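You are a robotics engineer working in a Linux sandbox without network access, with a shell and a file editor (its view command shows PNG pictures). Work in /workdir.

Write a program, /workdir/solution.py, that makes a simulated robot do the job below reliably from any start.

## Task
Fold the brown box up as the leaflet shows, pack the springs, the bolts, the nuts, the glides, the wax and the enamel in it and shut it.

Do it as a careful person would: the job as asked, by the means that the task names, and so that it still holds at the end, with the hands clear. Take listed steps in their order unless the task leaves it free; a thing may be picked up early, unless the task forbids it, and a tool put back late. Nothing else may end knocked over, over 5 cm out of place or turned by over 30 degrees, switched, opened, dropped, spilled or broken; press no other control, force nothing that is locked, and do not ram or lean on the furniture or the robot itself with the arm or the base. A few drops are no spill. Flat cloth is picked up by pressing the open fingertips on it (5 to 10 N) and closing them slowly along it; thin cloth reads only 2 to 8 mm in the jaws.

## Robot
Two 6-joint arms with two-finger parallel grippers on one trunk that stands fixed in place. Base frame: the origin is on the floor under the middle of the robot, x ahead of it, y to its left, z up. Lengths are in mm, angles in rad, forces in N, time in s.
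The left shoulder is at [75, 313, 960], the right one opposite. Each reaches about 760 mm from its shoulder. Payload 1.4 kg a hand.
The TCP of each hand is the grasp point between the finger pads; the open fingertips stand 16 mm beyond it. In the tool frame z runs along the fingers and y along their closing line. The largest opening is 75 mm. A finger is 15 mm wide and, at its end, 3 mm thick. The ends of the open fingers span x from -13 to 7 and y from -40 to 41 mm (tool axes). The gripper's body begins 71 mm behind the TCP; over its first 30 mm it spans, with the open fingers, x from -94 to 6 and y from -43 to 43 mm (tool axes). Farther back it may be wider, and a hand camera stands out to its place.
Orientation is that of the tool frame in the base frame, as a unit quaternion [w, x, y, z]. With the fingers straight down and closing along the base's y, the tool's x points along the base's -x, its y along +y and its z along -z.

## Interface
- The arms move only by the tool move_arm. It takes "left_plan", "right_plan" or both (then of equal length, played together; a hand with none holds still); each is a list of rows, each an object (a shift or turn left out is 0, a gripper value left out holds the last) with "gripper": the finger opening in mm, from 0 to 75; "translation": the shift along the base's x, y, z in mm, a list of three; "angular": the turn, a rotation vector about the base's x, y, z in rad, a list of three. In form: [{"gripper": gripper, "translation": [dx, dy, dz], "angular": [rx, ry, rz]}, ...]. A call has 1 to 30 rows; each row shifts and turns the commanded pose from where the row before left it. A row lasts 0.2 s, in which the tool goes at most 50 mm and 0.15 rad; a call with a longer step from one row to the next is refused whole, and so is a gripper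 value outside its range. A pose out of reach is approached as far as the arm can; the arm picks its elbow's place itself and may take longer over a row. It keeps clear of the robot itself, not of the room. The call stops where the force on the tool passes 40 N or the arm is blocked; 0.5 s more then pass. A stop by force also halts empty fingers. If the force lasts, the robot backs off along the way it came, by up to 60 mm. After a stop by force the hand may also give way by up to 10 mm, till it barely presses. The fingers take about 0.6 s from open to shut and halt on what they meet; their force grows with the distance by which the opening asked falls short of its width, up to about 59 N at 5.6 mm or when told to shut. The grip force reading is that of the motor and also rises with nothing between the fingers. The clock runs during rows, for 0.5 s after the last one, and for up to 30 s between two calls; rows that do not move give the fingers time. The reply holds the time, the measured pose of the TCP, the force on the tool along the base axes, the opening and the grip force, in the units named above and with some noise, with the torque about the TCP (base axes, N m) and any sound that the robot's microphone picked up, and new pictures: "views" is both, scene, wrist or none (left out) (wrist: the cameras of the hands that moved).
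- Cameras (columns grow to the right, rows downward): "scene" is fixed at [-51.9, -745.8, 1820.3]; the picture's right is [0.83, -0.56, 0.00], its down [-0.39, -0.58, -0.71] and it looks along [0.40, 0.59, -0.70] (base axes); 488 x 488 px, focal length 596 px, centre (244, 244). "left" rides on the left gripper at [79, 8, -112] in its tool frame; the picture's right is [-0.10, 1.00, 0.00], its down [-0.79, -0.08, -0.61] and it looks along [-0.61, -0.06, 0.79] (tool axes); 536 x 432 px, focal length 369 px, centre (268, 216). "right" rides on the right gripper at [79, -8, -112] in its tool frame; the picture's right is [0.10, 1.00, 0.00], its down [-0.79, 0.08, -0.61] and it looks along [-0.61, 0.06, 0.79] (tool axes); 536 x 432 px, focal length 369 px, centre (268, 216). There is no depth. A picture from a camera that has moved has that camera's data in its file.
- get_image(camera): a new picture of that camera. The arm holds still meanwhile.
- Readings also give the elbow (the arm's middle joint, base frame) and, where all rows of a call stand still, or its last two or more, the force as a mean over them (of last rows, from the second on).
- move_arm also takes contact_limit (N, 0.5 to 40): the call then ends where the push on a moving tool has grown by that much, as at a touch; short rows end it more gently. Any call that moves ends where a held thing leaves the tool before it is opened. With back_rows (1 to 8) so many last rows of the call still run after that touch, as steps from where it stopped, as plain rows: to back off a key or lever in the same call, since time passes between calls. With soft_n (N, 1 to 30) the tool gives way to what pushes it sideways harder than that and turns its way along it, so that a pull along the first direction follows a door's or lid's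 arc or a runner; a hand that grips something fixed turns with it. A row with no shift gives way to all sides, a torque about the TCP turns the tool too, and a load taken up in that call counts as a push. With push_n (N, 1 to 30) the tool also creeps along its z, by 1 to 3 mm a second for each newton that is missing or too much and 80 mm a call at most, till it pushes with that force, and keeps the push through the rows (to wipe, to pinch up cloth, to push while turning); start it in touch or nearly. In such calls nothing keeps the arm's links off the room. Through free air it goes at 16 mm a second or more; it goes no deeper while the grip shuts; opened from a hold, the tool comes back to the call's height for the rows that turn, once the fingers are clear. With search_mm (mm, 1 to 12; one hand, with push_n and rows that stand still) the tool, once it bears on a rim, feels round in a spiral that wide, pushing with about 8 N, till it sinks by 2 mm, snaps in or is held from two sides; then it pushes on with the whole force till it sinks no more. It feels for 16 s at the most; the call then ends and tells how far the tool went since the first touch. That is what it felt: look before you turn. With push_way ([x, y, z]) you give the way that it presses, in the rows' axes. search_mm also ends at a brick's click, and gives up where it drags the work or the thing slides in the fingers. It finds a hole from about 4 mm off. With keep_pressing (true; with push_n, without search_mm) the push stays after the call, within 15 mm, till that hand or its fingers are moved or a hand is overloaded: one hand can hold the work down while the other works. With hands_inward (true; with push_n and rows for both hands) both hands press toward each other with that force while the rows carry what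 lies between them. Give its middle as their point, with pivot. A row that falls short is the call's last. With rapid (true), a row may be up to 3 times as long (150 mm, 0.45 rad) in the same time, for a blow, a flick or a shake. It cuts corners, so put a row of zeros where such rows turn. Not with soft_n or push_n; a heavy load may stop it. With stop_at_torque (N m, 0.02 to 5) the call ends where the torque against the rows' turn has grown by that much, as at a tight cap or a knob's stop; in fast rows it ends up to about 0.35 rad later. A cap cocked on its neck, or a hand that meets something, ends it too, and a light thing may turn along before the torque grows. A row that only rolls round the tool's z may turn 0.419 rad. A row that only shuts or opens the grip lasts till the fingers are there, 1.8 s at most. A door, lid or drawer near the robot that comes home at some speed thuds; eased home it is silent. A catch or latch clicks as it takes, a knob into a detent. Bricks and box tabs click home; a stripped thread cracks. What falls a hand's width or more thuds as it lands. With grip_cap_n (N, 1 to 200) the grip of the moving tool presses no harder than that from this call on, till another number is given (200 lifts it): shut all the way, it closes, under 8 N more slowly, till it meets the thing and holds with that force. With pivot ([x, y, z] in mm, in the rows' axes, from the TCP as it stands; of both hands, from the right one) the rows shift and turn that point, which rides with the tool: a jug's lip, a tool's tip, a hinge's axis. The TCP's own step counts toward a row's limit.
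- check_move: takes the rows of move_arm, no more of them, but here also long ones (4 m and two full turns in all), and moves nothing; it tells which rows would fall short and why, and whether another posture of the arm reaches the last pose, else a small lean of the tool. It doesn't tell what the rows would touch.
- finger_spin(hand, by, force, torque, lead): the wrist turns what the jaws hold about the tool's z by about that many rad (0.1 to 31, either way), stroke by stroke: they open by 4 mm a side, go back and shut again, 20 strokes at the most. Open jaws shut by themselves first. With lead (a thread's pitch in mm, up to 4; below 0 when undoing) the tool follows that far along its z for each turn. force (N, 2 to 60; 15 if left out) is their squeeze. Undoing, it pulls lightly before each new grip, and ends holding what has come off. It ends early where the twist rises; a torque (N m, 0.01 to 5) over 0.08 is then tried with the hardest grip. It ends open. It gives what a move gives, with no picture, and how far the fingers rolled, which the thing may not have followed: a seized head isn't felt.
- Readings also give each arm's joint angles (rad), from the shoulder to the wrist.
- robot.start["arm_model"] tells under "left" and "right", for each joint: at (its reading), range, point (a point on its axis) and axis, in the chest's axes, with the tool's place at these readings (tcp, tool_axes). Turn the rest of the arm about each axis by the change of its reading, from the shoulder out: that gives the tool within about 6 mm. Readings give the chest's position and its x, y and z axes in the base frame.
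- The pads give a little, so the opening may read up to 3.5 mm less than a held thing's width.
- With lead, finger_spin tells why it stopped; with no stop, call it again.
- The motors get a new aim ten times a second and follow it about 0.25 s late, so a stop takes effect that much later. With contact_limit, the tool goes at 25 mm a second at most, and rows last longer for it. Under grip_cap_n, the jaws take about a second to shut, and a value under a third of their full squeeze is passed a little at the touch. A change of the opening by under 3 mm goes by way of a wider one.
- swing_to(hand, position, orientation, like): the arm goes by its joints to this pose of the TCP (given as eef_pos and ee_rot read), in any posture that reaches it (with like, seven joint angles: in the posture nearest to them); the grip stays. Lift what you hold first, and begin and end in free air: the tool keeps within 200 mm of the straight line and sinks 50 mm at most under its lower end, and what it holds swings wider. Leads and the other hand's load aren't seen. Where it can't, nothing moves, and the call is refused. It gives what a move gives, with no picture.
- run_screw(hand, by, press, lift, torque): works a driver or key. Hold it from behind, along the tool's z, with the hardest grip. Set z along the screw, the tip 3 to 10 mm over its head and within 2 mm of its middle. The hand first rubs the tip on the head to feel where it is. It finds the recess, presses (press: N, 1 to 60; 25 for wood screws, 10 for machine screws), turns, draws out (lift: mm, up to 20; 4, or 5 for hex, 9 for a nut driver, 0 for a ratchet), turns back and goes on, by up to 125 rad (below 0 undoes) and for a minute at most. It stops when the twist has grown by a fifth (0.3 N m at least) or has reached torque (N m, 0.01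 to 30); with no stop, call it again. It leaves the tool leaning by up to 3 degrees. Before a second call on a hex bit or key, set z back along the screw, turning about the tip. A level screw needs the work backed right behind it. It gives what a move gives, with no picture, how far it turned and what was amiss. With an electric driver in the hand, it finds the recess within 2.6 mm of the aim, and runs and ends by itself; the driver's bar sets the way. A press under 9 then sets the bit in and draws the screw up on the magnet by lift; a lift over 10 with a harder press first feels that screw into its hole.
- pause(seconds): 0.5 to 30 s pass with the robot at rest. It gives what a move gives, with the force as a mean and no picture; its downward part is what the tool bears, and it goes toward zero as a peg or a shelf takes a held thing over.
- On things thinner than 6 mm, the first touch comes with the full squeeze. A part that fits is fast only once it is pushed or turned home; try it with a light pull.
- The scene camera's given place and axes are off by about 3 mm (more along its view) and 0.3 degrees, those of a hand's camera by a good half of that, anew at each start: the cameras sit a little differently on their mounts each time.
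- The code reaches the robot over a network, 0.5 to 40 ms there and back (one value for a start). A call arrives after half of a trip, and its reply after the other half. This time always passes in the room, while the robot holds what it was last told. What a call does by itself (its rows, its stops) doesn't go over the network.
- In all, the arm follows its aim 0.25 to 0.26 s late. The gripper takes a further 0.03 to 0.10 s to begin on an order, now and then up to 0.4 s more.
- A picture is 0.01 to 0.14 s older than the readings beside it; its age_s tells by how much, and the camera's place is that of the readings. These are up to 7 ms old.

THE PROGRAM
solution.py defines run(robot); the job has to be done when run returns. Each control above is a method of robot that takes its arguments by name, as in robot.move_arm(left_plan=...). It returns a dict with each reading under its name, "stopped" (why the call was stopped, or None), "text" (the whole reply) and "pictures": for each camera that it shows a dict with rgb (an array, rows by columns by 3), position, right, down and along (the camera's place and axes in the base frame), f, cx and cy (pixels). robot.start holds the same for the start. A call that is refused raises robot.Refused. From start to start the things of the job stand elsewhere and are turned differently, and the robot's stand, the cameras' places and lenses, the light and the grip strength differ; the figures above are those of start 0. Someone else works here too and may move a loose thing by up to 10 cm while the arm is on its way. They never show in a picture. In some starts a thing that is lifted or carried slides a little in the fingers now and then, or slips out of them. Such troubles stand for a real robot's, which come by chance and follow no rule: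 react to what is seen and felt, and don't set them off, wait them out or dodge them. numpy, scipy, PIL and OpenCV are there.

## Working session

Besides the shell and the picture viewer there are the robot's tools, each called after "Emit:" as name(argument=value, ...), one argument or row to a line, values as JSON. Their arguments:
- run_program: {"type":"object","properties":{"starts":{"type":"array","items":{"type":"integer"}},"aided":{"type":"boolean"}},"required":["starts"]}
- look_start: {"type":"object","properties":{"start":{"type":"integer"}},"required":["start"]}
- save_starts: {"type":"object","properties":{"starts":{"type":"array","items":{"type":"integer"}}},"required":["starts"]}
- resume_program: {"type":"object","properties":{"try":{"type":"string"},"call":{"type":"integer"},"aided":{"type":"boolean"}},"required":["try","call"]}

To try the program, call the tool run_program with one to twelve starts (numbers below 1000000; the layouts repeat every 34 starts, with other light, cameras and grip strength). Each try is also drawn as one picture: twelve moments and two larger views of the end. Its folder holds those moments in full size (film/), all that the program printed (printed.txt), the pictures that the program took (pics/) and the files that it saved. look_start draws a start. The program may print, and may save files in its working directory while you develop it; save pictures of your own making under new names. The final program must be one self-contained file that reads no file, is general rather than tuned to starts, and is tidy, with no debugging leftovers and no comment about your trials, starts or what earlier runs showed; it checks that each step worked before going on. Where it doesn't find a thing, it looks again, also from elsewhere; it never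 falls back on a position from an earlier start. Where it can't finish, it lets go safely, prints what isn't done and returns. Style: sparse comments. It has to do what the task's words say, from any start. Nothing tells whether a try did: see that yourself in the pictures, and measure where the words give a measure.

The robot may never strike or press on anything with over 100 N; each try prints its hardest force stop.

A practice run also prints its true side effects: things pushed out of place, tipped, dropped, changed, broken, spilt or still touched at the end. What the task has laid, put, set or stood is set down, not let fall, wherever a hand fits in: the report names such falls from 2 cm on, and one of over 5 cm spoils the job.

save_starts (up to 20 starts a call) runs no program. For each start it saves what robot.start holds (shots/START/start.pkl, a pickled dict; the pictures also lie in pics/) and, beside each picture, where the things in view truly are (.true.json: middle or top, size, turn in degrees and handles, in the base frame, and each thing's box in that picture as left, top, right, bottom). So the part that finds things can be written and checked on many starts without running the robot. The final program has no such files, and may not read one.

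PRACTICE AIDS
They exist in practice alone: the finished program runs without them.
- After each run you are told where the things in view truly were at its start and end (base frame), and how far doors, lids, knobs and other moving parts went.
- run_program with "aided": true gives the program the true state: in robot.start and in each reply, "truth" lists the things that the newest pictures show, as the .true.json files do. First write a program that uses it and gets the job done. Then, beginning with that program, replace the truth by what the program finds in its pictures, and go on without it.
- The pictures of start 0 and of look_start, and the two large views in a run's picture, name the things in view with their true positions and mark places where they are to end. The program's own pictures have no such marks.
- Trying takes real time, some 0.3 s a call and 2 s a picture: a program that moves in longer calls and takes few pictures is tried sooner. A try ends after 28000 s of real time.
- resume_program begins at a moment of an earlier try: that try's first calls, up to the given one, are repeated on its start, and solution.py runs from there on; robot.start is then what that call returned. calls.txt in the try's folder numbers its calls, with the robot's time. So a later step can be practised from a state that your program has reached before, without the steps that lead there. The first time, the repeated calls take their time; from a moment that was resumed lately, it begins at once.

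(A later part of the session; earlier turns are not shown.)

```bash
cd /workdir/dev; cat bench.py debug.py main_dev.py harness.py state.py mkstate.py; cat main.py; cat build.sh
```

```text
# where each hand's camera looks at the flat blank (x, y), with the hand's roll and tilt
SURVEY = {'left': ((0, 110, 0, 0), (-30, 100, 80, 0), (20, 10, 45, 15), (-40, -20, 0, 30), (30, 130, -45, 10), (-10, 60, -90, 0), (0, 200, -60, 20), (-90, 280, 0, 0), (70, 290, 0, 0)),
          'right': ((0, -270, 0, 0), (-30, -250, -80, 0), (20, -120, -45, 15), (-40, -40, 0, 30), (30, -280, 45, 10), (-10, -170, 90, 0), (0, -370, 60, 20), (-90, -440, 0, 0), (70, -450, 0, 0))}


class Bench:
    """What is known of the box and the items, how the hands get about, and how they look."""

    def __init__(self, robot):
        self.rig = Rig(robot)
        self.rig.o = vec(0, 0, BOARD_TOP)
        self.board, self.scene = (vec(2000, 0, BOARD_TOP), np.eye(3)), None
        self.angle, self.latched = dict(FLAT), set()
        self.loose, self.packed, self.tried = {}, {}, []

    def planner(self, without=None):
        items = {**{name: item.into(self.rig.o, self.rig.F) for name, item in self.loose.items() if item}, **self.packed}
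        return Planner(self.rig, self.board[0], [item for name, item in items.items() if name != without])

    def shape(self, **changes):
        return frames({**self.angle, **changes})

    def bearing(self, s, spot):
        away = self.rig.F.T @ (self.rig.F @ spot + self.rig.o - (60, 300 * SIGN[s], 0))
        return np.degrees(np.arctan2(away[1], away[0]))

    def rest_way(self, s, back=0):
        rig = self.rig
        Q = rz(np.arcsin(min(.64, (rig.wall - 385) / 390)) if s == 'left' else -.7 - back / 300)
        return Way(rig.F.T @ (vec(60, 300 * SIGN[s], 930 + back) + Q[:, 0] * 275 - rig.o), rig.F.T @ Q @ DOWN)

    def parked(self, s):
        return np.linalg.norm(self.rig.here(s).p - self.rest_way(s).p) < 25

    def park(self, s):
        if not self.parked(s):
            self.travel(s, self.rest_way(s))

    def aside(self, s, w):
        """The same pose, moved toward the arm's own side of the table."""
        rig = self.rig
        p = rig.F @ w.p + rig.o - (60, 300 * SIGN[s], 0)
        shift = SIGN[s] * np.clip(-SIGN[s] * p[1] - 40, 0, 150)
        yaw = np.arctan2(p[1] + shift, p[0]) - np.arctan2(p[1], p[0])
        return w.but(p=w.p + rig.F[1] * shift, R=rz(yaw) @ w.R)

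    def passing(self, s, w):
        """A pose on the way, drawn toward the middle of the arm's reach till it is clear of the stand, the wall and the leaflet."""
        radius = np.hypot(*(self.rig.F @ w.p + self.rig.o)[:2] - (60, 300 * SIGN[s]))
        planner, inward = self.planner(), level(self.bearing(s, w.p)) * np.sign(340 - radius)
        return max((w.by(inward * mm) for mm in (0, 20, 40, 60)), key=lambda v: min(12, planner.room(s, v, {})[0]))

    def above(self, s, w, height):
        """The pose raised to a height, and drawn in a little if the arm would be stretched out there."""
        ways = [w.by(UP * max(0, height - w.p[2]) - level(self.bearing(s, w.p)) * mm) for mm in (0, 5, 10, 15, 20)]
        return next((v for v in ways if self.rig.joints(s, v, 1)[2] > .02), ways[0])

    def travel(self, s, w, height=100, **kw):
        """Up, across (by the arm's own side if the other arm is in the way) and on to a pose above w."""
        rig = self.rig
        start, end = self.above(s, rig.here(s), height), self.above(s, w.slack().but(p=w.tcp() + w.R @ TIP, at=TIP), height)
        for a, b in ((start, end), (self.aside(s, start), self.aside(s, end))):
            q0, q1 = rig.joints(s, a)[0], rig.joints(s, b)[0]
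            n = int(abs(q1 - q0).max() / .25) + 1
            ways = [start, a]
            for k in range(1, n):
                p, R = fk(s, q0 + (q1 - q0) * k / n)
                p = rig.F.T @ (p + R @ TIP - rig.o)
                ways.append(self.passing(s, Way((*p[:2], a.p[2] + (b.p[2] - a.p[2]) * k / n), rig.F.T @ R, w.grip)))
            ways += [b, end]
            gaps = [ball_gap(arm_balls(s, rig.joints(s, v, 1)[0]), rig.balls(OTHER[s])) for v in ways]
            if min(gaps) > min(gaps[0], gaps[-1], 60) - 2:
                break
        return rig.go({s: [v for v, u in zip(ways, ways[1:] + [None]) if v is not u]}, **kw)

    def scene_view(self, screens=()):
        return View(self.rig.last['pictures']['scene'], *self.scene, (1, .05), [self.rig.balls(s) for s in SIGN], screens)

    def look_at(self, s, spot, roll=0, tilt=0, at=(-18, 0, 139)):
        """Takes a hand's camera to where it sees a spot, as near to the given roll and tilt as it can, for a picture."""
        bearing, placed = self.bearing(s, spot), self.shape()
        options = []
        for lean in (-20, 0, 10, 20, 30, 40):
            for more in (0, -30, 30, -60, 60, -90, 90):
                R = swivel(np.cross(level(bearing), UP), lean) @ aim(-UP, level(bearing + 180 + roll + more))
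                w = Way(spot, R, 75, at=at)
                w = Way(w.tcp() + R @ TIP, R, 75)
                w = w.by(UP * max(0, 100 - w.p[2]))
                options.append((abs(lean - tilt) / 8 + abs(more) / 20, s, [(w, placed)], w))
        for *_, w in self.planner().best(options)[:1]:
            self.park(OTHER[s])
            if self.travel(s, w, rest=4, views='wrist'):
                return Shot(self.rig, s)

    def survey(self):
        """Finds the blank, calibrates the cameras and the arms on it, and finds the items."""
        rig = self.rig
        self.scene = camera_pose(rig.last['pictures']['scene'])
        for tries in range(5):
            views = [self.scene_view()]
            found = find_blank(views[0])
            if found:
                rig.wall = found[0][1] + 525
                if tries:
                    break
            for s in SIGN:
                self.travel(s, self.rest_way(s, 40 * tries).but(grip=75))
            rig.snap(SIGN, 'scene')
        else:
            raise Trouble('the blank is not to be seen')
        self.board = rig.o, rig.F = found
        self.scene = views[0].c, views[0].R
        for s in SIGN:
            for shift in (0, 25, -25):
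                shots = [self.look_at(s, vec(x + shift, y - abs(shift) * SIGN[s], 0), roll, tilt) for x, y, roll, tilt in SURVEY[s]]
                shots = [shot for shot in shots if shot]
                x, agree = calibrate(shots, *found)
                if agree >= 6:
                    break
            else:
                raise Trouble(f'the {s} camera does not make out the blank')
            rig.cal[s] = x
            views += [shot.view(x) for shot in shots[-4:]]
            self.park(s)
        self.loose = {name: find_item(name, views, self.board, rig.o) for name in ITEMS}

    def look(self, s, *guesses, loaded=False):
        """Updates the box's place and crease angles from the cameras, trusting that of hand s most.

        Each guess names creases that may have turned far, with their ranges; the one that fits best is taken."""
        rig = self.rig
        hands = [s] + [OTHER[s]] * (not self.parked(OTHER[s]))
        rig.snap(hands, 'both')
        views = [Shot(rig, hand, loaded or hand != s).view(rig.cal[hand], (.4, .12) if hand == s else (1.5, .4)) for hand in hands] + [self.scene_view()]

        def best(stray):
            found = []
            for loose in guesses or [{}]:
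                free = [name for name, deg in self.angle.items() if (abs(deg) > 5 or PARTS[name][0] in loose) and name not in self.latched]
                found.append(Sighting(views, rig.o, rig.F, self.angle, loose, free, stray))
            return max(found, key=lambda seen: seen.points * (1.5 - .5 / max(seen.share, .1)))
        seen = best(7)
        if seen.share < .72:
            wide = best(26)
            seen = wide if wide.points > seen.points * 1.12 else seen
        if seen.points < 40 or seen.share < .36:
            print('  lost', seen.points, seen.share)  #D
            raise Trouble('the box is not to be made out')
        rig.o, rig.F, self.angle = seen.o, seen.F, seen.angle
        report(self, seen, seen.support)  #D
        return seen

    def seek_box(self):
        """Finds the box afresh, with both hands out of the way."""
        rig = self.rig
        for s in SIGN:
            self.park(s)
        rig.snap(SIGN, 'scene')
        rig.o, rig.F = find_box(self.scene_view(), rig.o, rig.F, self.angle)
        print('  seek', rig.o - self.board[0], np.degrees(log(rig.F)[2]))  #D
        self.look_at('left', vec(-40, 60, 0), 0, 15, (-35, 0, 150))
        self.look('left')


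TN = {'near': 'right side', 'far': 'left side', 'front': 'front wall', 'top': 'wall top', 'inner': 'inner wall', 'back': 'back wall', 'lid': 'lid', 'flap': 'lid flap',
      'near wing': 'right lid wing', 'far wing': 'left lid wing', **{f'{a} {e} ear': f'{b} {e} ear' for a, b in (('near', 'right'), ('far', 'left')) for e in ('front', 'back')}}
PEEK = ('end', 'near', 'far', 'near wing', 'far wing', 'front')
DEV = {'o': None, 'was': {}}


def true_box(job):
    b = job.rig.robot.truth.get('brown box')
    return b and (vec(*b['centre'][:2], 751), rz(np.radians(b['yaw'] + 180)))


def report(job, seen, loose):
    r = job.rig.robot
    if not r.truth:
        print(r.n, f'look {seen.points:.0f} {seen.share:.2f}', job.rig.o[:2], {k: f'{seen.angle[k]:.0f} s{seen.support[k]:.0f}' for k in loose})
        return
    O, F = true_box(job)
    T = {k: r.truth[n]['now'] for k, n in TN.items() if n in r.truth}
    moved, err = O - DEV['O'], (job.rig.o - job.board[0]) - (O - DEV['O'])
    print(r.n, f'look {seen.points:.0f} {seen.share:.2f} moved', moved[:2], 'err', err[:2], f'{np.degrees(log(job.rig.F @ job.board[1].T @ DEV["F"] @ F.T)[2]):.1f} tilt {r.truth["brown box"]["tilt"]}',
          {k: f'{seen.angle[k]:.0f}/{T.get(k)} s{seen.support[k]:.0f}' for k in loose},
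          'OFF', {k: f'{seen.angle[k]:.0f}/{v}' for k, v in T.items() if k not in loose and abs(seen.angle[k] - v) > 4},
          'NEW', {k: v for k, v in T.items() if k not in loose and abs(v - DEV['was'].get(k, 0)) > 3})
    DEV['was'].update({k: v for k, v in T.items() if k in loose or abs(v - DEV['was'].get(k, 0)) > 3})


def report_item(job, name, item, label=''):
    r = job.rig.robot
    t = r.truth.get(name)
    if item is None or not t or 'O' not in DEV:
        print(r.n, label, name, item and item.c, t and t['centre'])
        return
    own = item.into(*job.board)
    c = DEV['F'].T @ (vec(*t['centre']) - DEV['O'])
    yaw = (np.degrees(np.arctan2(own.R[1, 0], own.R[0, 0]) + log(DEV['F'])[2]) - t['yaw'] + 90) % 180 - 90
    print(r.n, label, name, 'true', c, 'err', own.c - c, f'yaw {yaw * (not is_round(name)):.0f} tilt {item.tilt():.0f}/{t["tilt"]}')


def begin(job):
    if job.rig.robot.truth:
        DEV['O'], DEV['F'] = true_box(job)


def peek(job, s, name):
    r = job.rig.robot
    if r.truth and name in PEEK:
        job.rig.snap([s], 'scene')
        T = {k: r.truth[n]['now'] for k, n in TN.items() if n in r.truth}
        print(r.n, 'peek', name, {k: v for k, v in T.items() if k == name or (name == 'front' and ('front' in k or k in ('near', 'far', 'top', 'inner'))) or abs(v - DEV['was'].get(k, 0)) > 2 or name == 'end'})


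def run(robot):
    import time
    job = Folder(robot)
    if STATES:
        key = vec(robot.start['time'], *robot.start['left_eef_pos'], *robot.start['right_eef_pos'])
        st = min(STATES, key=lambda st: np.linalg.norm(key - st['key']))
        print('resumed', key - st['key'])
        job.rig.__dict__.update(st['rig']), job.__dict__.update(st['job']), DEV.update(st['dev'])
        job.loose, job.packed = [{n: i and Item(n, *i) for n, i in st[k].items()} for k in ('loose', 'packed')]
        robot.n, robot.truth = st['n'], {**st['truth'], **robot.truth}
        job.seek_box()
    else:
        begin(job)
        job.survey()
        for name, item in job.loose.items():
            if not item:
                with suppress(Trouble):
                    job.locate(name)
            report_item(job, name, job.loose[name], 'survey')
    stages = [('sides', job.fold_sides), ('ears', job.fold_ears), ('front', job.fold_front), ('fill', job.fill), ('wings', job.fold_lid_flaps), ('lid', job.close)]
    labels = [label for label, _ in stages]
    for label, step in stages[labels.index(FIRST):labels.index(LAST) + 1]:
        print('==', label, robot.n, round(job.rig.last['time']), 'cpu', round(time.process_time()), time.strftime('%H:%M:%S'))
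        try:
            step()
        except Exception as e:
            import traceback
            print('!!', label, e if isinstance(e, Trouble) else traceback.format_exc())
            with suppress(Trouble):
                job.withdraw()
            if label in ('sides', 'front'):
                break
    job.withdraw()
    peek(job, 'left', 'end')
    print('== end', robot.n, round(job.rig.last['time']), 'cpu', round(time.process_time()), time.strftime('%H:%M:%S'))


import pickle as _pk


class _Logged:
    def __init__(self, robot):
        self._r = robot
        self.start = robot.start
        self.Refused = robot.Refused
        self._f = open('log.pkl', 'wb')
        self.n = 0
        self.truth = {}
        self._note('start', {}, robot.start)

    def _note(self, name, kw, out):
        o = dict(out)
        o['pictures'] = {c: {**{k: v for k, v in p.items() if k != 'rgb'}, 'png': cv2.imencode('.png', p['rgb'])[1]}
                         for c, p in out.get('pictures', {}).items()}
        self.last_truth = out.get('truth', []) or []
        for t in self.last_truth:
            self.truth[t['name'].replace('brown box ', '')] = t
        _pk.dump((self.n, name, kw, o), self._f)
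        self._f.flush()
        for k in out:
            if 'sound' in k or 'heard' in k: print('   HEARD', self.n, k, out[k])

    def mark(self, label, **data):
        _pk.dump((self.n, 'mark', dict(label=label, **data), {}), self._f)
        self._f.flush()

    def __getattr__(self, name):
        fn = getattr(self._r, name)

        def call(**kw):
            out = fn(**kw)
            self.n += 1
            self._note(name, kw, out)
            return out
        return call


_run = run


def run(robot):
    import sys, traceback
    np.set_printoptions(precision=1, suppress=True, linewidth=200)
    out, sys.stdout = sys.stdout, open('out.txt', 'w', buffering=1)
    try:
        _run(_Logged(robot))
    except Exception:
        traceback.print_exc(file=sys.stdout)
        print(traceback.format_exc()[-300:], file=out)
    sys.stdout = out
    print(' '.join(l.strip()[:70] for l in open('out.txt') if l.startswith('!!') or l.startswith('Not done'))[-300:])

import pickle, base64
FIRST, LAST = 'front', 'front'
STATES = pickle.loads(base64.b64decode(b'gASVGkMAAAAAAABdlCh9lCiMA3JpZ5R9lCiMA2NhbJR9lCiMBGxlZnSUjBZudW1weS5fY29yZS5tdWx0aWFycmF5lIwMX3JlY29uc3RydWN0lJOUjAVudW1weZSMB25kYXJyYXmUk5RLAIWUQwFilIeUUpQoSwFLEoWUaAqMBWR0eXBllJOUjAJmOJSJiIeUUpQoSwOMATyUTk5OSv////9K/////0sAdJRiiUOQrtNAXnhBhT/qX1/J7Oe8vxdGYbppkb6/AXgNJzfvD0BkrxfworTRv0EXnsnwb7o/doSXUc3WOUDo/sogGQsTQKiI8255pxbAZlJk1LTIsr8QcRim5DTwv3ftnbHfl6K/UqjWFKkp1< truncated 9011 characters >AAAAAEcAAAAAAAAAAGV1jA5sZWZ0IGZyb250IGVhcpR9lChqUAEAAIwYYnJvd24gYm94IGxlZnQgZnJvbnQgZWFylGpSAQAAXZQoR0CAuAAAAAAAR0BjYAAAAAAAR0CIgAAAAAAAZWqIAQAAXZRdlChHQH/wAAAAAABHQGOgAAAAAABHQIhIAAAAAABlYWqLAQAAjAV0dXJuc5RqjQEAAF2UKEc/xcKPXCj1w0cAAAAAAAAAAEc/764UeuFHrmVqjwEAAF2UKEdAgaAAAAAAAEdAYyAAAAAAAEdAiFgAAAAAAGVqkQEAAEdAVYAAAAAAAGqSAQAAXZQoR0BWgAAAAAAARwAAAAAAAAAAZXWMCWxlZnQgc2lkZZR9lChqUAEAAIwTYnJvd24gYm94IGxlZnQgc2lkZZRqUgEAAF2UKEdAgaAAAAAAAEdATgAAAAAAAEdAiFgAAAAAAGVqiwEAAIwFdHVybnOUao0BAABdlChHAAAAAAAAAABHv/AAAAAAAABHAAAAAAAAAABlao8BAABdlChHQIF4AAAAAABHQE4AAAAAAABHQIeAAAAAAABlapEBAABHQFQGZmZmZmZqkgEAAF2UKEdAVoAAAAAAAEcAAAAAAAAAAGV1jA1wYWNraW5nIGJvYXJklH2UKGpQAQAAjA1wYWNraW5nIGJvYXJklGpSAQAAXZQoR0B/gAAAAAAAR8A+AAAAAAAAR0CHSAAAAAAAZWpUAQAAXZQoR0CK4AAAAAAAR0B1QAAAAAAAR0AmAAAAAAAAZWpWAQAAR8BWgAAAAAAAalcBAABLAGpYAQAAXZQoR0CHIAAAAAAAR0CHeAAAAAAAZXWMCWJhY2sgd2FsbJR9lChqUAEAAIwTYnJvd24gYm94IGJhY2sgd2FsbJRqUgEAAF2UKEdAfKAAAAAAAE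fAT4AAAAAAAEdAh4gAAAAAAGVqiwEAAIwFdHVybnOUao0BAABdlChHv/AAAAAAAABHAAAAAAAAAABHAAAAAAAAAABlao8BAABdlChHQHygAAAAAABHwEKAAAAAAABHQIeAAAAAAABlapEBAABHP7mZmZmZmZpqkgEAAF2UKEdAVoAAAAAAAEcAAAAAAAAAAGV1jA1sZWZ0IGxpZCB3aW5nlH2UKIwEbmFtZZSMF2Jyb3duIGJveCBsZWZ0IGxpZCB3aW5nlIwGY2VudHJllF2UKEdAg3AAAAAAAEfAaCAAAAAAAEdAh4AAAAAAAGWMB2hhbmRsZXOUXZRdlChHQIPwAAAAAABHwGmgAAAAAABHQIeAAAAAAABlYYwFbW92ZXOUjAV0dXJuc5SMBGF4aXOUXZQoRwAAAAAAAAAAR7/wAAAAAAAARwAAAAAAAAAAZYwFcGl2b3SUXZQoR0CCyAAAAAAAR8BnwAAAAAAAR0CHgAAAAAAAZYwDbm93lEcAAAAAAAAAAIwJc2h1dF9vcGVulF2UKEdAVoAAAAAAAEcAAAAAAAAAAGV1jA1sZWZ0IGJhY2sgZWFylH2UKGpQAQAAjBdicm93biBib3ggbGVmdCBiYWNrIGVhcpRqUgEAAF2UKEdAgLgAAAAAAEfAQYAAAAAAAEdAiIAAAAAAAGVqiAEAAF2UXZQoR0B/8AAAAAAAR8BCAAAAAAAAR0CISAAAAAAAZWFqiwEAAIwFdHVybnOUao0BAABdlChHv8XCj1wo9cNHAAAAAAAAAABHv++uFHrhR65lao8BAABdlChHQIGgAAAAAABHwECAAAAAAABHQIhYAAAAAABlapEBAABHQFXTMzMzMzNqkgEAAF2UKEdAVoAAAAAAAEcAAAAAAAAAAGV1dYwDa2V5lChHQIt0zMzMzM1HQHIBmZmZmZpHQHtuZmZmZmZHQI2szMzMzM1HQHzmZmZmZmZHQCUAAAAAAABHQIhfMzMzMzN0lHV9lCiMA3JpZ5R9lCiMA2NhbJR9lCiMBGxlZnSUaAloDEsAhZRoDoeUUpQoSwFLEoWUaBOMAmY4lImIh5RSlChLA2gXTk5OSv////9K/////0sAdJRiiUOQb5kVBhkRqr8Igp+zb7HKv4GqVq3utLs/VJs3Sowg4b+QcUUqbA7Hv/opMb10L/u/NDHCKqR9AcA4PHX/WKgWQJUt3lxks94/rLFHsNTygb/tUB6iAZvmvy8Rm5RBscA/EElBlvny47858ZJaXKfhv3m4lLze8ghAOvBkVlwYwT/sJtjHbirKv6oKrmNrV5G/lHSUYowFcmlnaHSUaAloDEsAhZRoDoeUUpQoSwFLEoWUajYCAACJQ5BqEg9YNC/OP+VKoN1gY8w/HBoO9UqL17/C8ZxLCWACQKPTJOhbKABAyIUX/+swAcDbPUXCvqEZQOjwSXBMIiBAwEgeQBO6FMCeY51rkOvEv7PrZP7A+vi/MxnWABNu5j/bx/uwbK/6vy1l9iCFeZq/JXwJ5SxhBUC84YnYRh16v93HXglW7q0/orJerGicpz+UdJRidWgiaAloDEsAhZRoDoeUUpQoSwFLA4WUajYCAACJQxhf10uRIc15QCsWvl9i5ExAAAAAAAB4h0CUdJRiaCloCWgMSwCFlGgOh5RSlChLAUsDSwOGlGo2AgAAiUNIgHtfWof/7z8Cky6IsveFvwAAAAAAAAAA+5IuiLL3hT9ye19ah//vPwAAAAAAAAAAAAAAAAAAAAAAAAAAAAAAAAAAAAAAAPA/lHSUYowDY21klH2UKGovAgAAaAloDEsAhZRoDoeUUpQoSwFLA4WUajYCAACJQxgpKaEuLaFyQIUMAqoTCntA50vmq9CZjUCUdJRiaAloDEsAhZRoDoeUUpQoSwFLA0sDhpRqNgIAAIlDSD8qliKCK+u/bVzCaGvm4L8/322cQjqLv75HbDVJ5uC/K+jB3FIs6z/Um62L53V0v8I6WsIChow/3ywvWa/FZj+UeEl9LP/vv5R0lGKGlGo6AgAAaAloDEsAhZRoDoeUUpQoSwFLA4WUajYCAACJQxj7ecNnDQR6QLiggOXQ+SVAFJOueiLViECUdJRiaAloDEsAhZRoDoeUUpQoSwFLA0sDhpRqNgIAAIlDSGbzIhTwiOO/MqoTUWcE6D/oLdM/qDHQP/COLY2YNuk/n/3rTgV14z8k56ukau64P/RsnkuSrLS/CjrOWXyQ0D8bReIbKc3uv5R0lGKGlHWMA2FpbZR9lChqLwIAAGgJaAxLAIWUaA6HlFKUKEsBSwaFlGo2AgAAiUMwzo38KJ5e4L8k17jKh8PIPzRYtRhE8/s/oBwqgpFR8z8ytl8Z9Ej5P/s21gxvu6o/lHSUYmo6AgAAaAloDEsAhZ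RoDoeUUpQoSwFLBoWUajYCAACJQzAFTG4vlN3kP8oUCMDMBOc/dnPdjL44+j80c9wFTJfgP7RBnaG1d/o/s0Cz1YCl+D+UdJRidYwEZHJhZ5R9lChqLwIAAGgJaAxLAIWUaA6HlFKUKEsBSwaFlGo2AgAAiUMwRpmddUmWYr85nVKiRt9xv/VhtwNxmGw/OZ1SokbfgT8OWk2qdgZ+v1kTjrLNqIO/lHSUYmo6AgAAaAloDEsAhZRoDoeUUpQoSwFLBoWUajYCAACJQzDQVSQCjH47vzmdUqJG33G/9WG3A3GYbL85nVKiRt+BPw5aTap2Bn6/ZLV5gYTBYD+UdJRidYwEd2FsbJRoamhtQwjY0580tUSCQJSGlFKUjAZzb3VuZHOUXZR1jANqb2KUfZQojAVib2FyZJRoCWgMSwCFlGgOh5RSlChLAUsDhZRqNgIAAIlDGJ33A+xbU3lAiD39SVPLTUAAAAAAAHiHQJR0lGJoCWgMSwCFlGgOh5RSlChLAUsDSwOGlGo2AgAAiUNIaFDB2///7z/3cQcb3BQ4vwAAAAAAAAAA93EHG9wUOD9oUMHb///vPwAAAAAAAAAAAAAAAAAAAAAAAAAAAAAAAAAAAAAAAPA/lHSUYoaUjAVzY2VuZZRoCWgMSwCFlGgOh5RSlChLAUsDhZRqNgIAAIlDGEL04f/aAFJACKJn3UBBc8CYybW1LRKdQJR0lGJoCWgMSwCFlGgOh5RSlChLAUsDSwOGlGo2AgAAiUNINveg1Ez96D89BmiwK93iv29H/nl3b8o/5U3NOIL847++8TUDdZLnvzuqtwoJl9A/99VsxrjtRb9ky0cD5zbVv9B44AyLMO6/lHSUYoaUjAVhbmdsZZR9lCiMBGJhc2WURwAAAAAAAAAAjAVmcm9udJRoamhtQwg3TpymO40lQJSGlFKUjAN0b3CUaGpobUMIfnQaXaXkA8CUhpRSlIwFaW5uZXKUaGpobUMIAAAAAAAAAACUhpRSlIwEYmFja5RoamhtQwgAAAAAAAAAAJSGlFKUjANsaWSUaGpobUMIAAAAAAAAAACUhpRSlIwEZmxhcJRoamhtQwgAAAAAAAAAAJSGlFKUjARuZWFylGhqaG1DCJiJL1fWc1VAlIaUUpSMDm5lYXIgZnJvbnQgZWFylGhqaG1DCPA1AppqA1ZAlIaUUpSMDW5lYXIgYmFjayBlYXKUaGpobUMInQbnjFkTVkCUhpRSlIwJbmVhciB3aW5nlGhqaG1DCAAAAAAAAAAAlIaUUpSMA2ZhcpRoamhtQwjPElJafHxUQJSGlFKUjA1mYXIgZnJvbnQgZWFylGhqaG1DCHQi/2GqR1RAlIaUUpSMDGZhciBiYWNrIGVhcpRoamhtQwhjdiknvUVWQJSGlFKUjAhmYXIgd2luZ5RoamhtQwgAAAAAAAAAAJSGlFKUdYwHbGF0Y2hlZJSPlIwFdHJpZWSUXZQoKGrEAgAASwJqLwIAAEsAdJQoatQCAABLAmovAgAASsT///90lChqxAIAAEsDai8CAABLAHSUKGrUAgAASwNqLwIAAErE////dJSMDWZhciBmcm9udCBlYXKUai8CAABNDgGHlIwNbmVhciBiYWNrIGVhcpRqOgIAAEt4h5SMDm5lYXIgZnJvbnQgZWFylGovAgAAS/CHlIwMZmFyIGJhY2sgZWFylGo6AgAAS5aHlChqrAIAAEsCai8CAABLAHSUZXWMBWxvb3NllH2UKIwHc3ByaW5nc5RoCWgMSwCFlGgOh5RSlChLAUsDhZRqNgIAAIlDGOQFRXh/9HxAUiTtSgQseUAYtv14NLuHQJR0lGJoCWgMSwCFlGgOh5RSlChLAUsDSwOGlGo2AgAAiUNIZl/jzHCk4j8FqqkG9PPpv2WbqiWCSKu/JZp3je6t6T9Zc8eeoAjiP87NiwXAF8k/5/PnptCBwL+ybUBzihfEv82swh8tVe8/lHSUYoaUjAVib2x0c5RoCWgMSwCFlGgOh5RSlChLAUsDhZRqNgIAAIlDGNY+XSWyLW9ADVXnek+PekCyyEI1/KiHQJR0lGJoCWgMSwCFlGgOh5RSlChLAUsDSwOGlGo2AgAAiUNIUmAJ00AG6L+OwfGzUyPlv9kP8luEGmy/GuU2s+iH5D/z34ixk1/nv5hW4f53+s0/sHYAG5MfxL+LG3f0lTnGP21YOxobHO8/lHSUYoaUjARudXRzlGgJaAxLAIWUaA6HlFKUKEsBSwOFlGo2AgAAiUMYFbQVJyjZbkAAgSmcnTVwQBQgCquJw4dAlHSUYmgJaAxLAIWUaA6HlFKUKEsBSwNLA4aUajYCAACJQ0hozx2/YYXvP2R6ST3mDMa/wP3vnaZreD8MWYNomgzGPxhRjaKGhe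8/3GjjiQRmYD/ujfx/x3d5v+AUtXx49U6/4hZ4htb/7z+UdJRihpSMBmdsaWRlc5RoCWgMSwCFlGgOh5RSlChLAUsDhZRqNgIAAIlDGMIADIba/oBAoL7LIAYyecA+wRLW68CHQJR0lGJoCWgMSwCFlGgOh5RSlChLAUsDSwOGlGo2AgAAiUNIZIX5igxL6T/PzUKf3ZjjvwJq4WXeOI0/Ee6rCm+V4z9KzftyckvpP4Kx+r9a5pk/mf4NNylpm79L8wukLw+Hv1zFfoeL/O8/lHSUYoaUjAN3YXiUaAloDEsAhZRoDoeUUpQoSwFLA4WUajYCAACJQxjqGvplYJ13QDUNXjx2GX/AcPi2Fidsh0CUdJRiaAloDEsAhZRoDoeUUpQoSwFLA0sDhpRqNgIAAIlDSBAt0UT4bOG/aDPBB6HW6r8tvz6uTbN7v5H8lePY1uo/a90Mkb1s4b+773008wB3v2cOgdC01lA/I9PzakDhgb9omt73rv/vP5R0lGKGlIwGZW5hbWVslGgJaAxLAIWUaA6HlFKUKEsBSwOFlGo2AgAAiUMYvVtkTNk+cEBTJEoJ3vF3wPKPBq3hwodAlHSUYmgJaAxLAIWUaA6HlFKUKEsBSwNLA4aUajYCAACJQ0jO+6gou6fuvwgNyp7CW9K/559HEaqWSj8Xbfsbu1vSP/iu5bCDp+6/U2RWG4mjfT+1xc9NvUVVv36Eys+6WH0/0WW6Z8j/7z+UdJRihpR1jAZwYWNrZWSUfZSMA2RldpR9lChoIk6MA3dhc5R9lChqxAIAAEdAVTmZmZmZmmrUAgAAR0BUkzMzMzMzjA5uZWFyIGZyb250IGVhcpRHQFVzMzMzMzOMDW5lYXIgYmFjayBlYXKUR0BWMzMzMzMzjA1mYXIgZnJvbnQgZWFylEdAU/MzMzMzM4wMZmFyIGJhY2sgZWFylEdAVqzMzMzMzWqsAgAAR0AjAAAAAAAAdWo+AQAAaAloDEsAhZRoDoeUUpQoSwFLA4WUajYCAACJQxgAAAAAAKB5QAAAAAAAAEpAAAAAAAB4h0CUdJRiaCloCWgMSwCFlGgOh5RSlChLAUsDSwOGlGo2AgAAiUNIAAAAAAAA8D8AAAAAAAAAAAAAAAAAAAAAAAAAAAAAAAAAAAAAAADwPwAAAAAAAAAAAAAAAAAAAAAAAAAAAAAAAAAAAAAAAPA/lHSUYnVqSwEAAE0OAYwFdHJ1dGiUfZQojAlicm93biBib3iUfZQojARuYW1llIwJYnJvd24gYm94lIwGY2VudHJllF2UKEdAefAAAAAAAEdASIAAAAAAAEdAh4AAAAAAAGWMBHNpemWUXZQoR0BpYAAAAAAAR0BoIAAAAAAAR0AIAAAAAAAAZYwDeWF3lEfAZmAAAAAAAIwEdGlsdJRLAIwKZm9vdF90b3BfepRdlChHQId4AAAAAABHQIeQAAAAAABldYwHc3ByaW5nc5R9lChqZQMAAIwHc3ByaW5nc5RqZwMAAF2UKEdAfVAAAAAAAEdAeKAAAAAAAEdAh7gAAAAAAGVqaQMAAF2UKEdAWQAAAAAAAEdASIAAAAAAAEdAMAAAAAAAAGVqawMAAEfAXgAAAAAAAGpsAwAASwBqbQMAAF2UKEdAh3gAAAAAAEdAh/gAAAAAAGV1jAZpbnNpZGWUfZQoamUDAACMEGJyb3duIGJveCBpbnNpZGWUjAN0b3CUXZQoR0B58AAAAAAAR0BHgAAAAAAAR0CHkAAAAAAAZWppAwAAXZQoR0BmAAAAAAAAR0BjgAAAAAAAZWprAwAAR8BmYAAAAAAAdYwFYm9sdHOUfZQoamUDAACMBWJvbHRzlGpnAwAAXZQoR0BvoAAAAAAAR0B6QAAAAAAAR0CHqAAAAAAAZWppAwAAXZQoR0BOAAAAAAAAR0BCAAAAAAAAR0A0AAAAAAAAZWprAwAAR8BCgAAAAAAAamwDAABLDGptAwAAXZQoR0CHIAAAAAAAR0CIKAAAAAAAZXWMBG51dHOUfZQoamUDAACMBG51dHOUamcDAABdlChHQG9AAAAAAABHQG/AAAAAAABHQIfAAAAAAABlamkDAABdlChHQEUAAAAAAABHQEAAAAAAAABHQDMAAAAAAABlamsDAABHQCoAAAAAAABqbAMAAEsAam0DAABdlChHQId4AAAAAABHQIgQAAAAAABldYwGZ2xpZGVzlH2UKGplAwAAjAZnbGlkZXOUamcDAABdlChHQIEoAAAAAABHwHmwAAAAAABHQIfIAAAAAABlamkDAABdlChHQEwAAAAAAABHQEIAAAAAAABHQDQAAAAAAABlamsDAABHQESAAAAAAABqbAMAAEsAam0DAABdlChHQId4AAAAAABHQIgYAAAAAABldY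wDd2F4lH2UKGplAwAAjAN3YXiUamcDAABdlChHQHfgAAAAAABHwH+AAAAAAABHQIdoAAAAAABlamkDAABdlChHQEQAAAAAAABHQEQAAAAAAABHQDMAAAAAAABlamsDAABHQFBAAAAAAABqbAMAAEsAam0DAABdlChHQIcgAAAAAABHQIe4AAAAAABldYwGZW5hbWVslH2UKGplAwAAjAZlbmFtZWyUamcDAABdlChHQHCQAAAAAABHwHhwAAAAAABHQIfAAAAAAABlamkDAABdlChHQEEAAAAAAABHQEEAAAAAAABHQDMAAAAAAABlamsDAABHQGYgAAAAAABqbAMAAEsAam0DAABdlChHQId4AAAAAABHQIgQAAAAAABldYwPcmlnaHQgZnJvbnQgZWFylH2UKGplAwAAjBlicm93biBib3ggcmlnaHQgZnJvbnQgZWFylGpnAwAAXZQoR0B1QAAAAAAAR0Bh4AAAAAAAR0CIcAAAAAAAZYwHaGFuZGxlc5RdlF2UKEdAdqAAAAAAAEdAYiAAAAAAAEdAiFgAAAAAAGVhjAVtb3Zlc5SMBXR1cm5zlIwEYXhpc5RdlChHP7cKPXCj1wpHAAAAAAAAAABHv/AAAAAAAABljAVwaXZvdJRdlChHQHNgAAAAAABHQGGgAAAAAABHQIhgAAAAAABljANub3eUR0BVbMzMzMzNjAlzaHV0X29wZW6UXZQoR0BWgAAAAAAARwAAAAAAAAAAZXWMCnJpZ2h0IHNpZGWUfZQoamUDAACMFGJyb3duIGJveCByaWdodCBzaWRllGpnAwAAXZQoR0BzcAAAAAAAR0BIAAAAAAAAR0CIWAAAAAAAZWqgAwAAjAV0dXJuc5RqogMAAF2UKEe/hHrhR64Ue0c/8AAAAAAAAEcAAAAAAAAAAGVqpAMAAF2UKEdAc6AAAAAAAEdASAAAAAAAAEdAh4AAAAAAAGVqpgMAAEdAVTMzMzMzM2qnAwAAXZQoR0BWgAAAAAAARwAAAAAAAAAAZXWMCmZyb250IHdhbGyUfZQoamUDAACMFGJyb3duIGJveCBmcm9udCB3YWxslGpnAwAAXZQoR0B54AAAAAAAR0BlgAAAAAAAR0CHqAAAAAAAZWqgAwAAjAV0dXJuc5RqogMAAF2UKEc/8AAAAAAAAEc/hHrhR64Ue0cAAAAAAAAAAGVqpAMAAF2UKEdAeeAAAAAAAEdAYiAAAAAAAEdAh4AAAAAAAGVqpgMAAEdAIwAAAAAAAGqnAwAAXZQoR0BWgAAAAAAARwAAAAAAAAAAZXWMCHdhbGwgdG9wlH2UKIwEbmFtZZSMEmJyb3duIGJveCB3YWxsIHRvcJSMBmNlbnRyZZRdlChHQHngAAAAAABHQGkgAAAAAABHQIfQAAAAAABljAVtb3Zlc5SMBXR1cm5zlIwEYXhpc5RdlChHP/AAAAAAAABHP4R64UeuFHtHAAAAAAAAAABljAVwaXZvdJRdlChHQHngAAAAAABHQGigAAAAAABHQIfIAAAAAABljANub3eURz/gAAAAAAAAjAlzaHV0X29wZW6UXZQoR0BWgAAAAAAARwAAAAAAAAAAZXWMCmlubmVyIHdhbGyUfZQoarsDAACMFGJyb3duIGJveCBpbm5lciB3YWxslGq9AwAAXZQoR0B50AAAAAAAR0BswAAAAAAAR0CH+AAAAAAAZYwHaGFuZGxlc5RdlF2UKEdAedAAAAAAAEdAbwAAAAAAAEdAiBgAAAAAAGVhar8DAACMBXR1cm5zlGrBAwAAXZQoRz/wAAAAAAAARz+EeuFHrhR7RwAAAAAAAAAAZWrDAwAAXZQoR0B54AAAAAAAR0BpgAAAAAAAR0CH0AAAAAAAZWrFAwAARz/jMzMzMzMzasYDAABdlChHQFaAAAAAAABHAAAAAAAAAABldYwNcGFja2luZyBib2FyZJR9lChqZQMAAIwNcGFja2luZyBib2FyZJRqZwMAAF2UKEdAebAAAAAAAEfAPwAAAAAAAEdAh0gAAAAAAGVqaQMAAF2UKEdAiuAAAAAAAEdAdUAAAAAAAEdAJgAAAAAAAGVqawMAAEfAVoAAAAAAAGpsAwAASwBqbQMAAF2UKEdAhyAAAAAAAEdAh3gAAAAAAGV1jA5yaWdodCBiYWNrIGVhcpR9lChqZQMAAIwYYnJvd24gYm94IHJpZ2h0IGJhY2sgZWFylGpnAwAAXZQoR0B1YAAAAAAAR8BHAAAAAAAAR0CIcAAAAAAAZWqdAwAAXZRdlChHQHbQAAAAAABHwEeAAAAAAABHQIhYAAAAAABlYWqgAwAAjAV0dXJuc5RqogMAAF2UKEe/two9cKPXCkcAAAAAAAAAAEc/8AAAAAAAAGVqpAMAAF2UKE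dAc4AAAAAAAEfARwAAAAAAAEdAiGAAAAAAAGVqpgMAAEdAVhMzMzMzM2qnAwAAXZQoR0BWgAAAAAAARwAAAAAAAAAAZXWMCGxpZCBmbGFwlH2UKIwEbmFtZZSMEmJyb3duIGJveCBsaWQgZmxhcJSMBmNlbnRyZZRdlChHQHowAAAAAABHwHMgAAAAAABHQIeAAAAAAABljAdoYW5kbGVzlF2UXZQoR0B6MAAAAAAAR8B0EAAAAAAAR0CHgAAAAAAAZWGMBW1vdmVzlIwFdHVybnOUjARheGlzlF2UKEe/8AAAAAAAAEe/hHrhR64Ue0cAAAAAAAAAAGWMBXBpdm90lF2UKEdAejAAAAAAAEfAccAAAAAAAEdAh4AAAAAAAGWMA25vd5RHAAAAAAAAAACMCXNodXRfb3BlbpRdlChHQFaAAAAAAABHAAAAAAAAAABldYwOcmlnaHQgbGlkIHdpbmeUfZQoauUDAACMGGJyb3duIGJveCByaWdodCBsaWQgd2luZ5Rq5wMAAF2UKEdAcsAAAAAAAEfAaKAAAAAAAEdAh4gAAAAAAGVq6QMAAF2UXZQoR0BxwAAAAAAAR8BqQAAAAAAAR0CHiAAAAAAAZWFq7AMAAIwFdHVybnOUau4DAABdlChHv4R64UeuFHtHP/AAAAAAAABHAAAAAAAAAABlavADAABdlChHQHQQAAAAAABHwGhAAAAAAABHQIeAAAAAAABlavIDAABHAAAAAAAAAABq8wMAAF2UKEdAVoAAAAAAAEcAAAAAAAAAAGV1jANsaWSUfZQoauUDAACMDWJyb3duIGJveCBsaWSUaucDAABdlChHQHogAAAAAABHwGgAAAAAAABHQIeAAAAAAABlauwDAACMBXR1cm5zlGruAwAAXZQoR7/wAAAAAAAAR7+EeuFHrhR7RwAAAAAAAAAAZWrwAwAAXZQoR0B6EAAAAAAAR8BZQAAAAAAAR0CHiAAAAAAAZWryAwAAR4AAAAAAAAAAavMDAABdlChHQFaAAAAAAABHAAAAAAAAAABldYwObGVmdCBmcm9udCBlYXKUfZQoamUDAACMGGJyb3duIGJveCBsZWZ0IGZyb250IGVhcpRqZwMAAF2UKEdAfrAAAAAAAEdAYoAAAAAAAEdAiHgAAAAAAGVqnQMAAF2UXZQoR0B9MAAAAAAAR0BjAAAAAAAAR0CIOAAAAAAAZWFqoAMAAIwFdHVybnOUaqIDAABdlChHP8HrhR64UexHAAAAAAAAAABHP++uFHrhR65laqQDAABdlChHQIBAAAAAAABHQGHgAAAAAABHQIhYAAAAAABlaqYDAABHQFPszMzMzM1qpwMAAF2UKEdAVoAAAAAAAEcAAAAAAAAAAGV1jAlsZWZ0IHNpZGWUfZQoamUDAACME2Jyb3duIGJveCBsZWZ0IHNpZGWUamcDAABdlChHQIBAAAAAAABHQEkAAAAAAABHQIhYAAAAAABlaqADAACMBXR1cm5zlGqiAwAAXZQoRz+EeuFHrhR7R7/wAAAAAAAARwAAAAAAAAAAZWqkAwAAXZQoR0CAKAAAAAAAR0BJAAAAAAAAR0CHgAAAAAAAZWqmAwAAR0BUjMzMzMzNaqcDAABdlChHQFaAAAAAAABHAAAAAAAAAABldYwJYmFjayB3YWxslH2UKGplAwAAjBNicm93biBib3ggYmFjayB3YWxslGpnAwAAXZQoR0B6EAAAAAAAR8BSwAAAAAAAR0CHiAAAAAAAZWqgAwAAjAV0dXJuc5RqogMAAF2UKEe/8AAAAAAAAEe/hHrhR64Ue0cAAAAAAAAAAGVqpAMAAF2UKEdAegAAAAAAAEfASAAAAAAAAEdAh4AAAAAAAGVqpgMAAEc/uZmZmZmZmmqnAwAAXZQoR0BWgAAAAAAARwAAAAAAAAAAZXWMDWxlZnQgbGlkIHdpbmeUfZQojARuYW1llIwXYnJvd24gYm94IGxlZnQgbGlkIHdpbmeUjAZjZW50cmWUXZQoR0CAwAAAAAAAR8BoYAAAAAAAR0CHiAAAAAAAZYwHaGFuZGxlc5RdlF2UKEdAgUAAAAAAAEfAaeAAAAAAAEdAh4gAAAAAAGVhjAVtb3Zlc5SMBXR1cm5zlIwEYXhpc5RdlChHP4R64UeuFHtHv/AAAAAAAABHAAAAAAAAAABljAVwaXZvdJRdlChHQIAYAAAAAABHwGfgAAAAAABHQIeIAAAAAABljANub3eURwAAAAAAAAAAjAlzaHV0X29wZW6UXZQoR0BWgAAAAAAARwAAAAAAAAAAZXWMDWxlZnQgYmFjayBlYXKUfZQojARuYW1llIwXYnJvd24gYm94IGxlZnQgYmFjayBlYXKUjAZjZW50cmWUXZQoR0B+wAAAAA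AAR8BGAAAAAAAAR0CIeAAAAAAAZYwHaGFuZGxlc5RdlF2UKEdAfUAAAAAAAEfARgAAAAAAAEdAiDgAAAAAAGVhjAVtb3Zlc5SMBXR1cm5zlIwEYXhpc5RdlChHv8HrhR64UexHAAAAAAAAAABHv++uFHrhR65ljAVwaXZvdJRdlChHQIBIAAAAAABHwEYAAAAAAABHQIhYAAAAAABljANub3eUR0BWpmZmZmZmjAlzaHV0X29wZW6UXZQoR0BWgAAAAAAARwAAAAAAAAAAZXWMC2JveCBsZWFmbGV0lH2UKIwEbmFtZZSMC2JveCBsZWFmbGV0lIwGY2VudHJllF2UKEdAhvAAAAAAAEdAS4AAAAAAAEdAi0gAAAAAAGWMBHNpemWUXZQoR0B6QAAAAAAAR0BoIAAAAAAAR0BwkAAAAAAAZYwDeWF3lEfAVwAAAAAAAIwEdGlsdJRLAIwKZm9vdF90b3BfepRdlChHQIcgAAAAAABHQI9oAAAAAABldXWMA2tleZQoR0CLwmZmZmZmR0ByyzMzMzMzR0B7LMzMzMzNR0CNoMzMzMzNR0B6NMzMzMzNR0AnmZmZmZmaR0CIwZmZmZmadJR1ZS4='))
"""mkstate.py FIRST LAST [state files]: which stages to run, and the saved states to begin from."""
import base64,pickle,sys
a=sys.argv[1:] or ['sides','lid']
S=[pickle.load(open(f,'rb')) for f in a[2:]]
open('state.py','w').write(f'\nimport pickle, base64\nFIRST, LAST = {a[0]!r}, {a[1]!r}\nSTATES = pickle.loads(base64.b64decode({base64.b64encode(pickle.dumps(S))!r}))\n')


def run(robot):
    job = Folder(robot)
    begin(job)
    job.survey()
    for name, item in job.loose.items():
        if not item:
            job.locate(name)
        report_item(job, name, job.loose[name], 'survey')
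    stages = [('sides', job.fold_sides), ('ears', job.fold_ears), ('front', job.fold_front)] + [(name, job.pack, name) for name in ITEMS]
    stages += [('wings', job.stand_up, 'far wing', 'near wing', 'flap'), ('lid', job.close)]
    for label, step, *args in stages:
        print('==', label, robot.n, round(job.rig.last['time']))
        try:
            step(*args)
        except Trouble as e:
            print('!!', label, e)
            job.withdraw()
            if label == 'sides':
                break
        except Exception:
            import traceback
            print('!! crash', label, traceback.format_exc())
            job.withdraw()
    job.withdraw()
    peek(job, 'left', 'end')
    print('== end', robot.n, round(job.rig.last['time']))
#!/bin/bash
cd /workdir/dev; cat "$@" > ../solution.py; python3 -m py_compile ../solution.py
```

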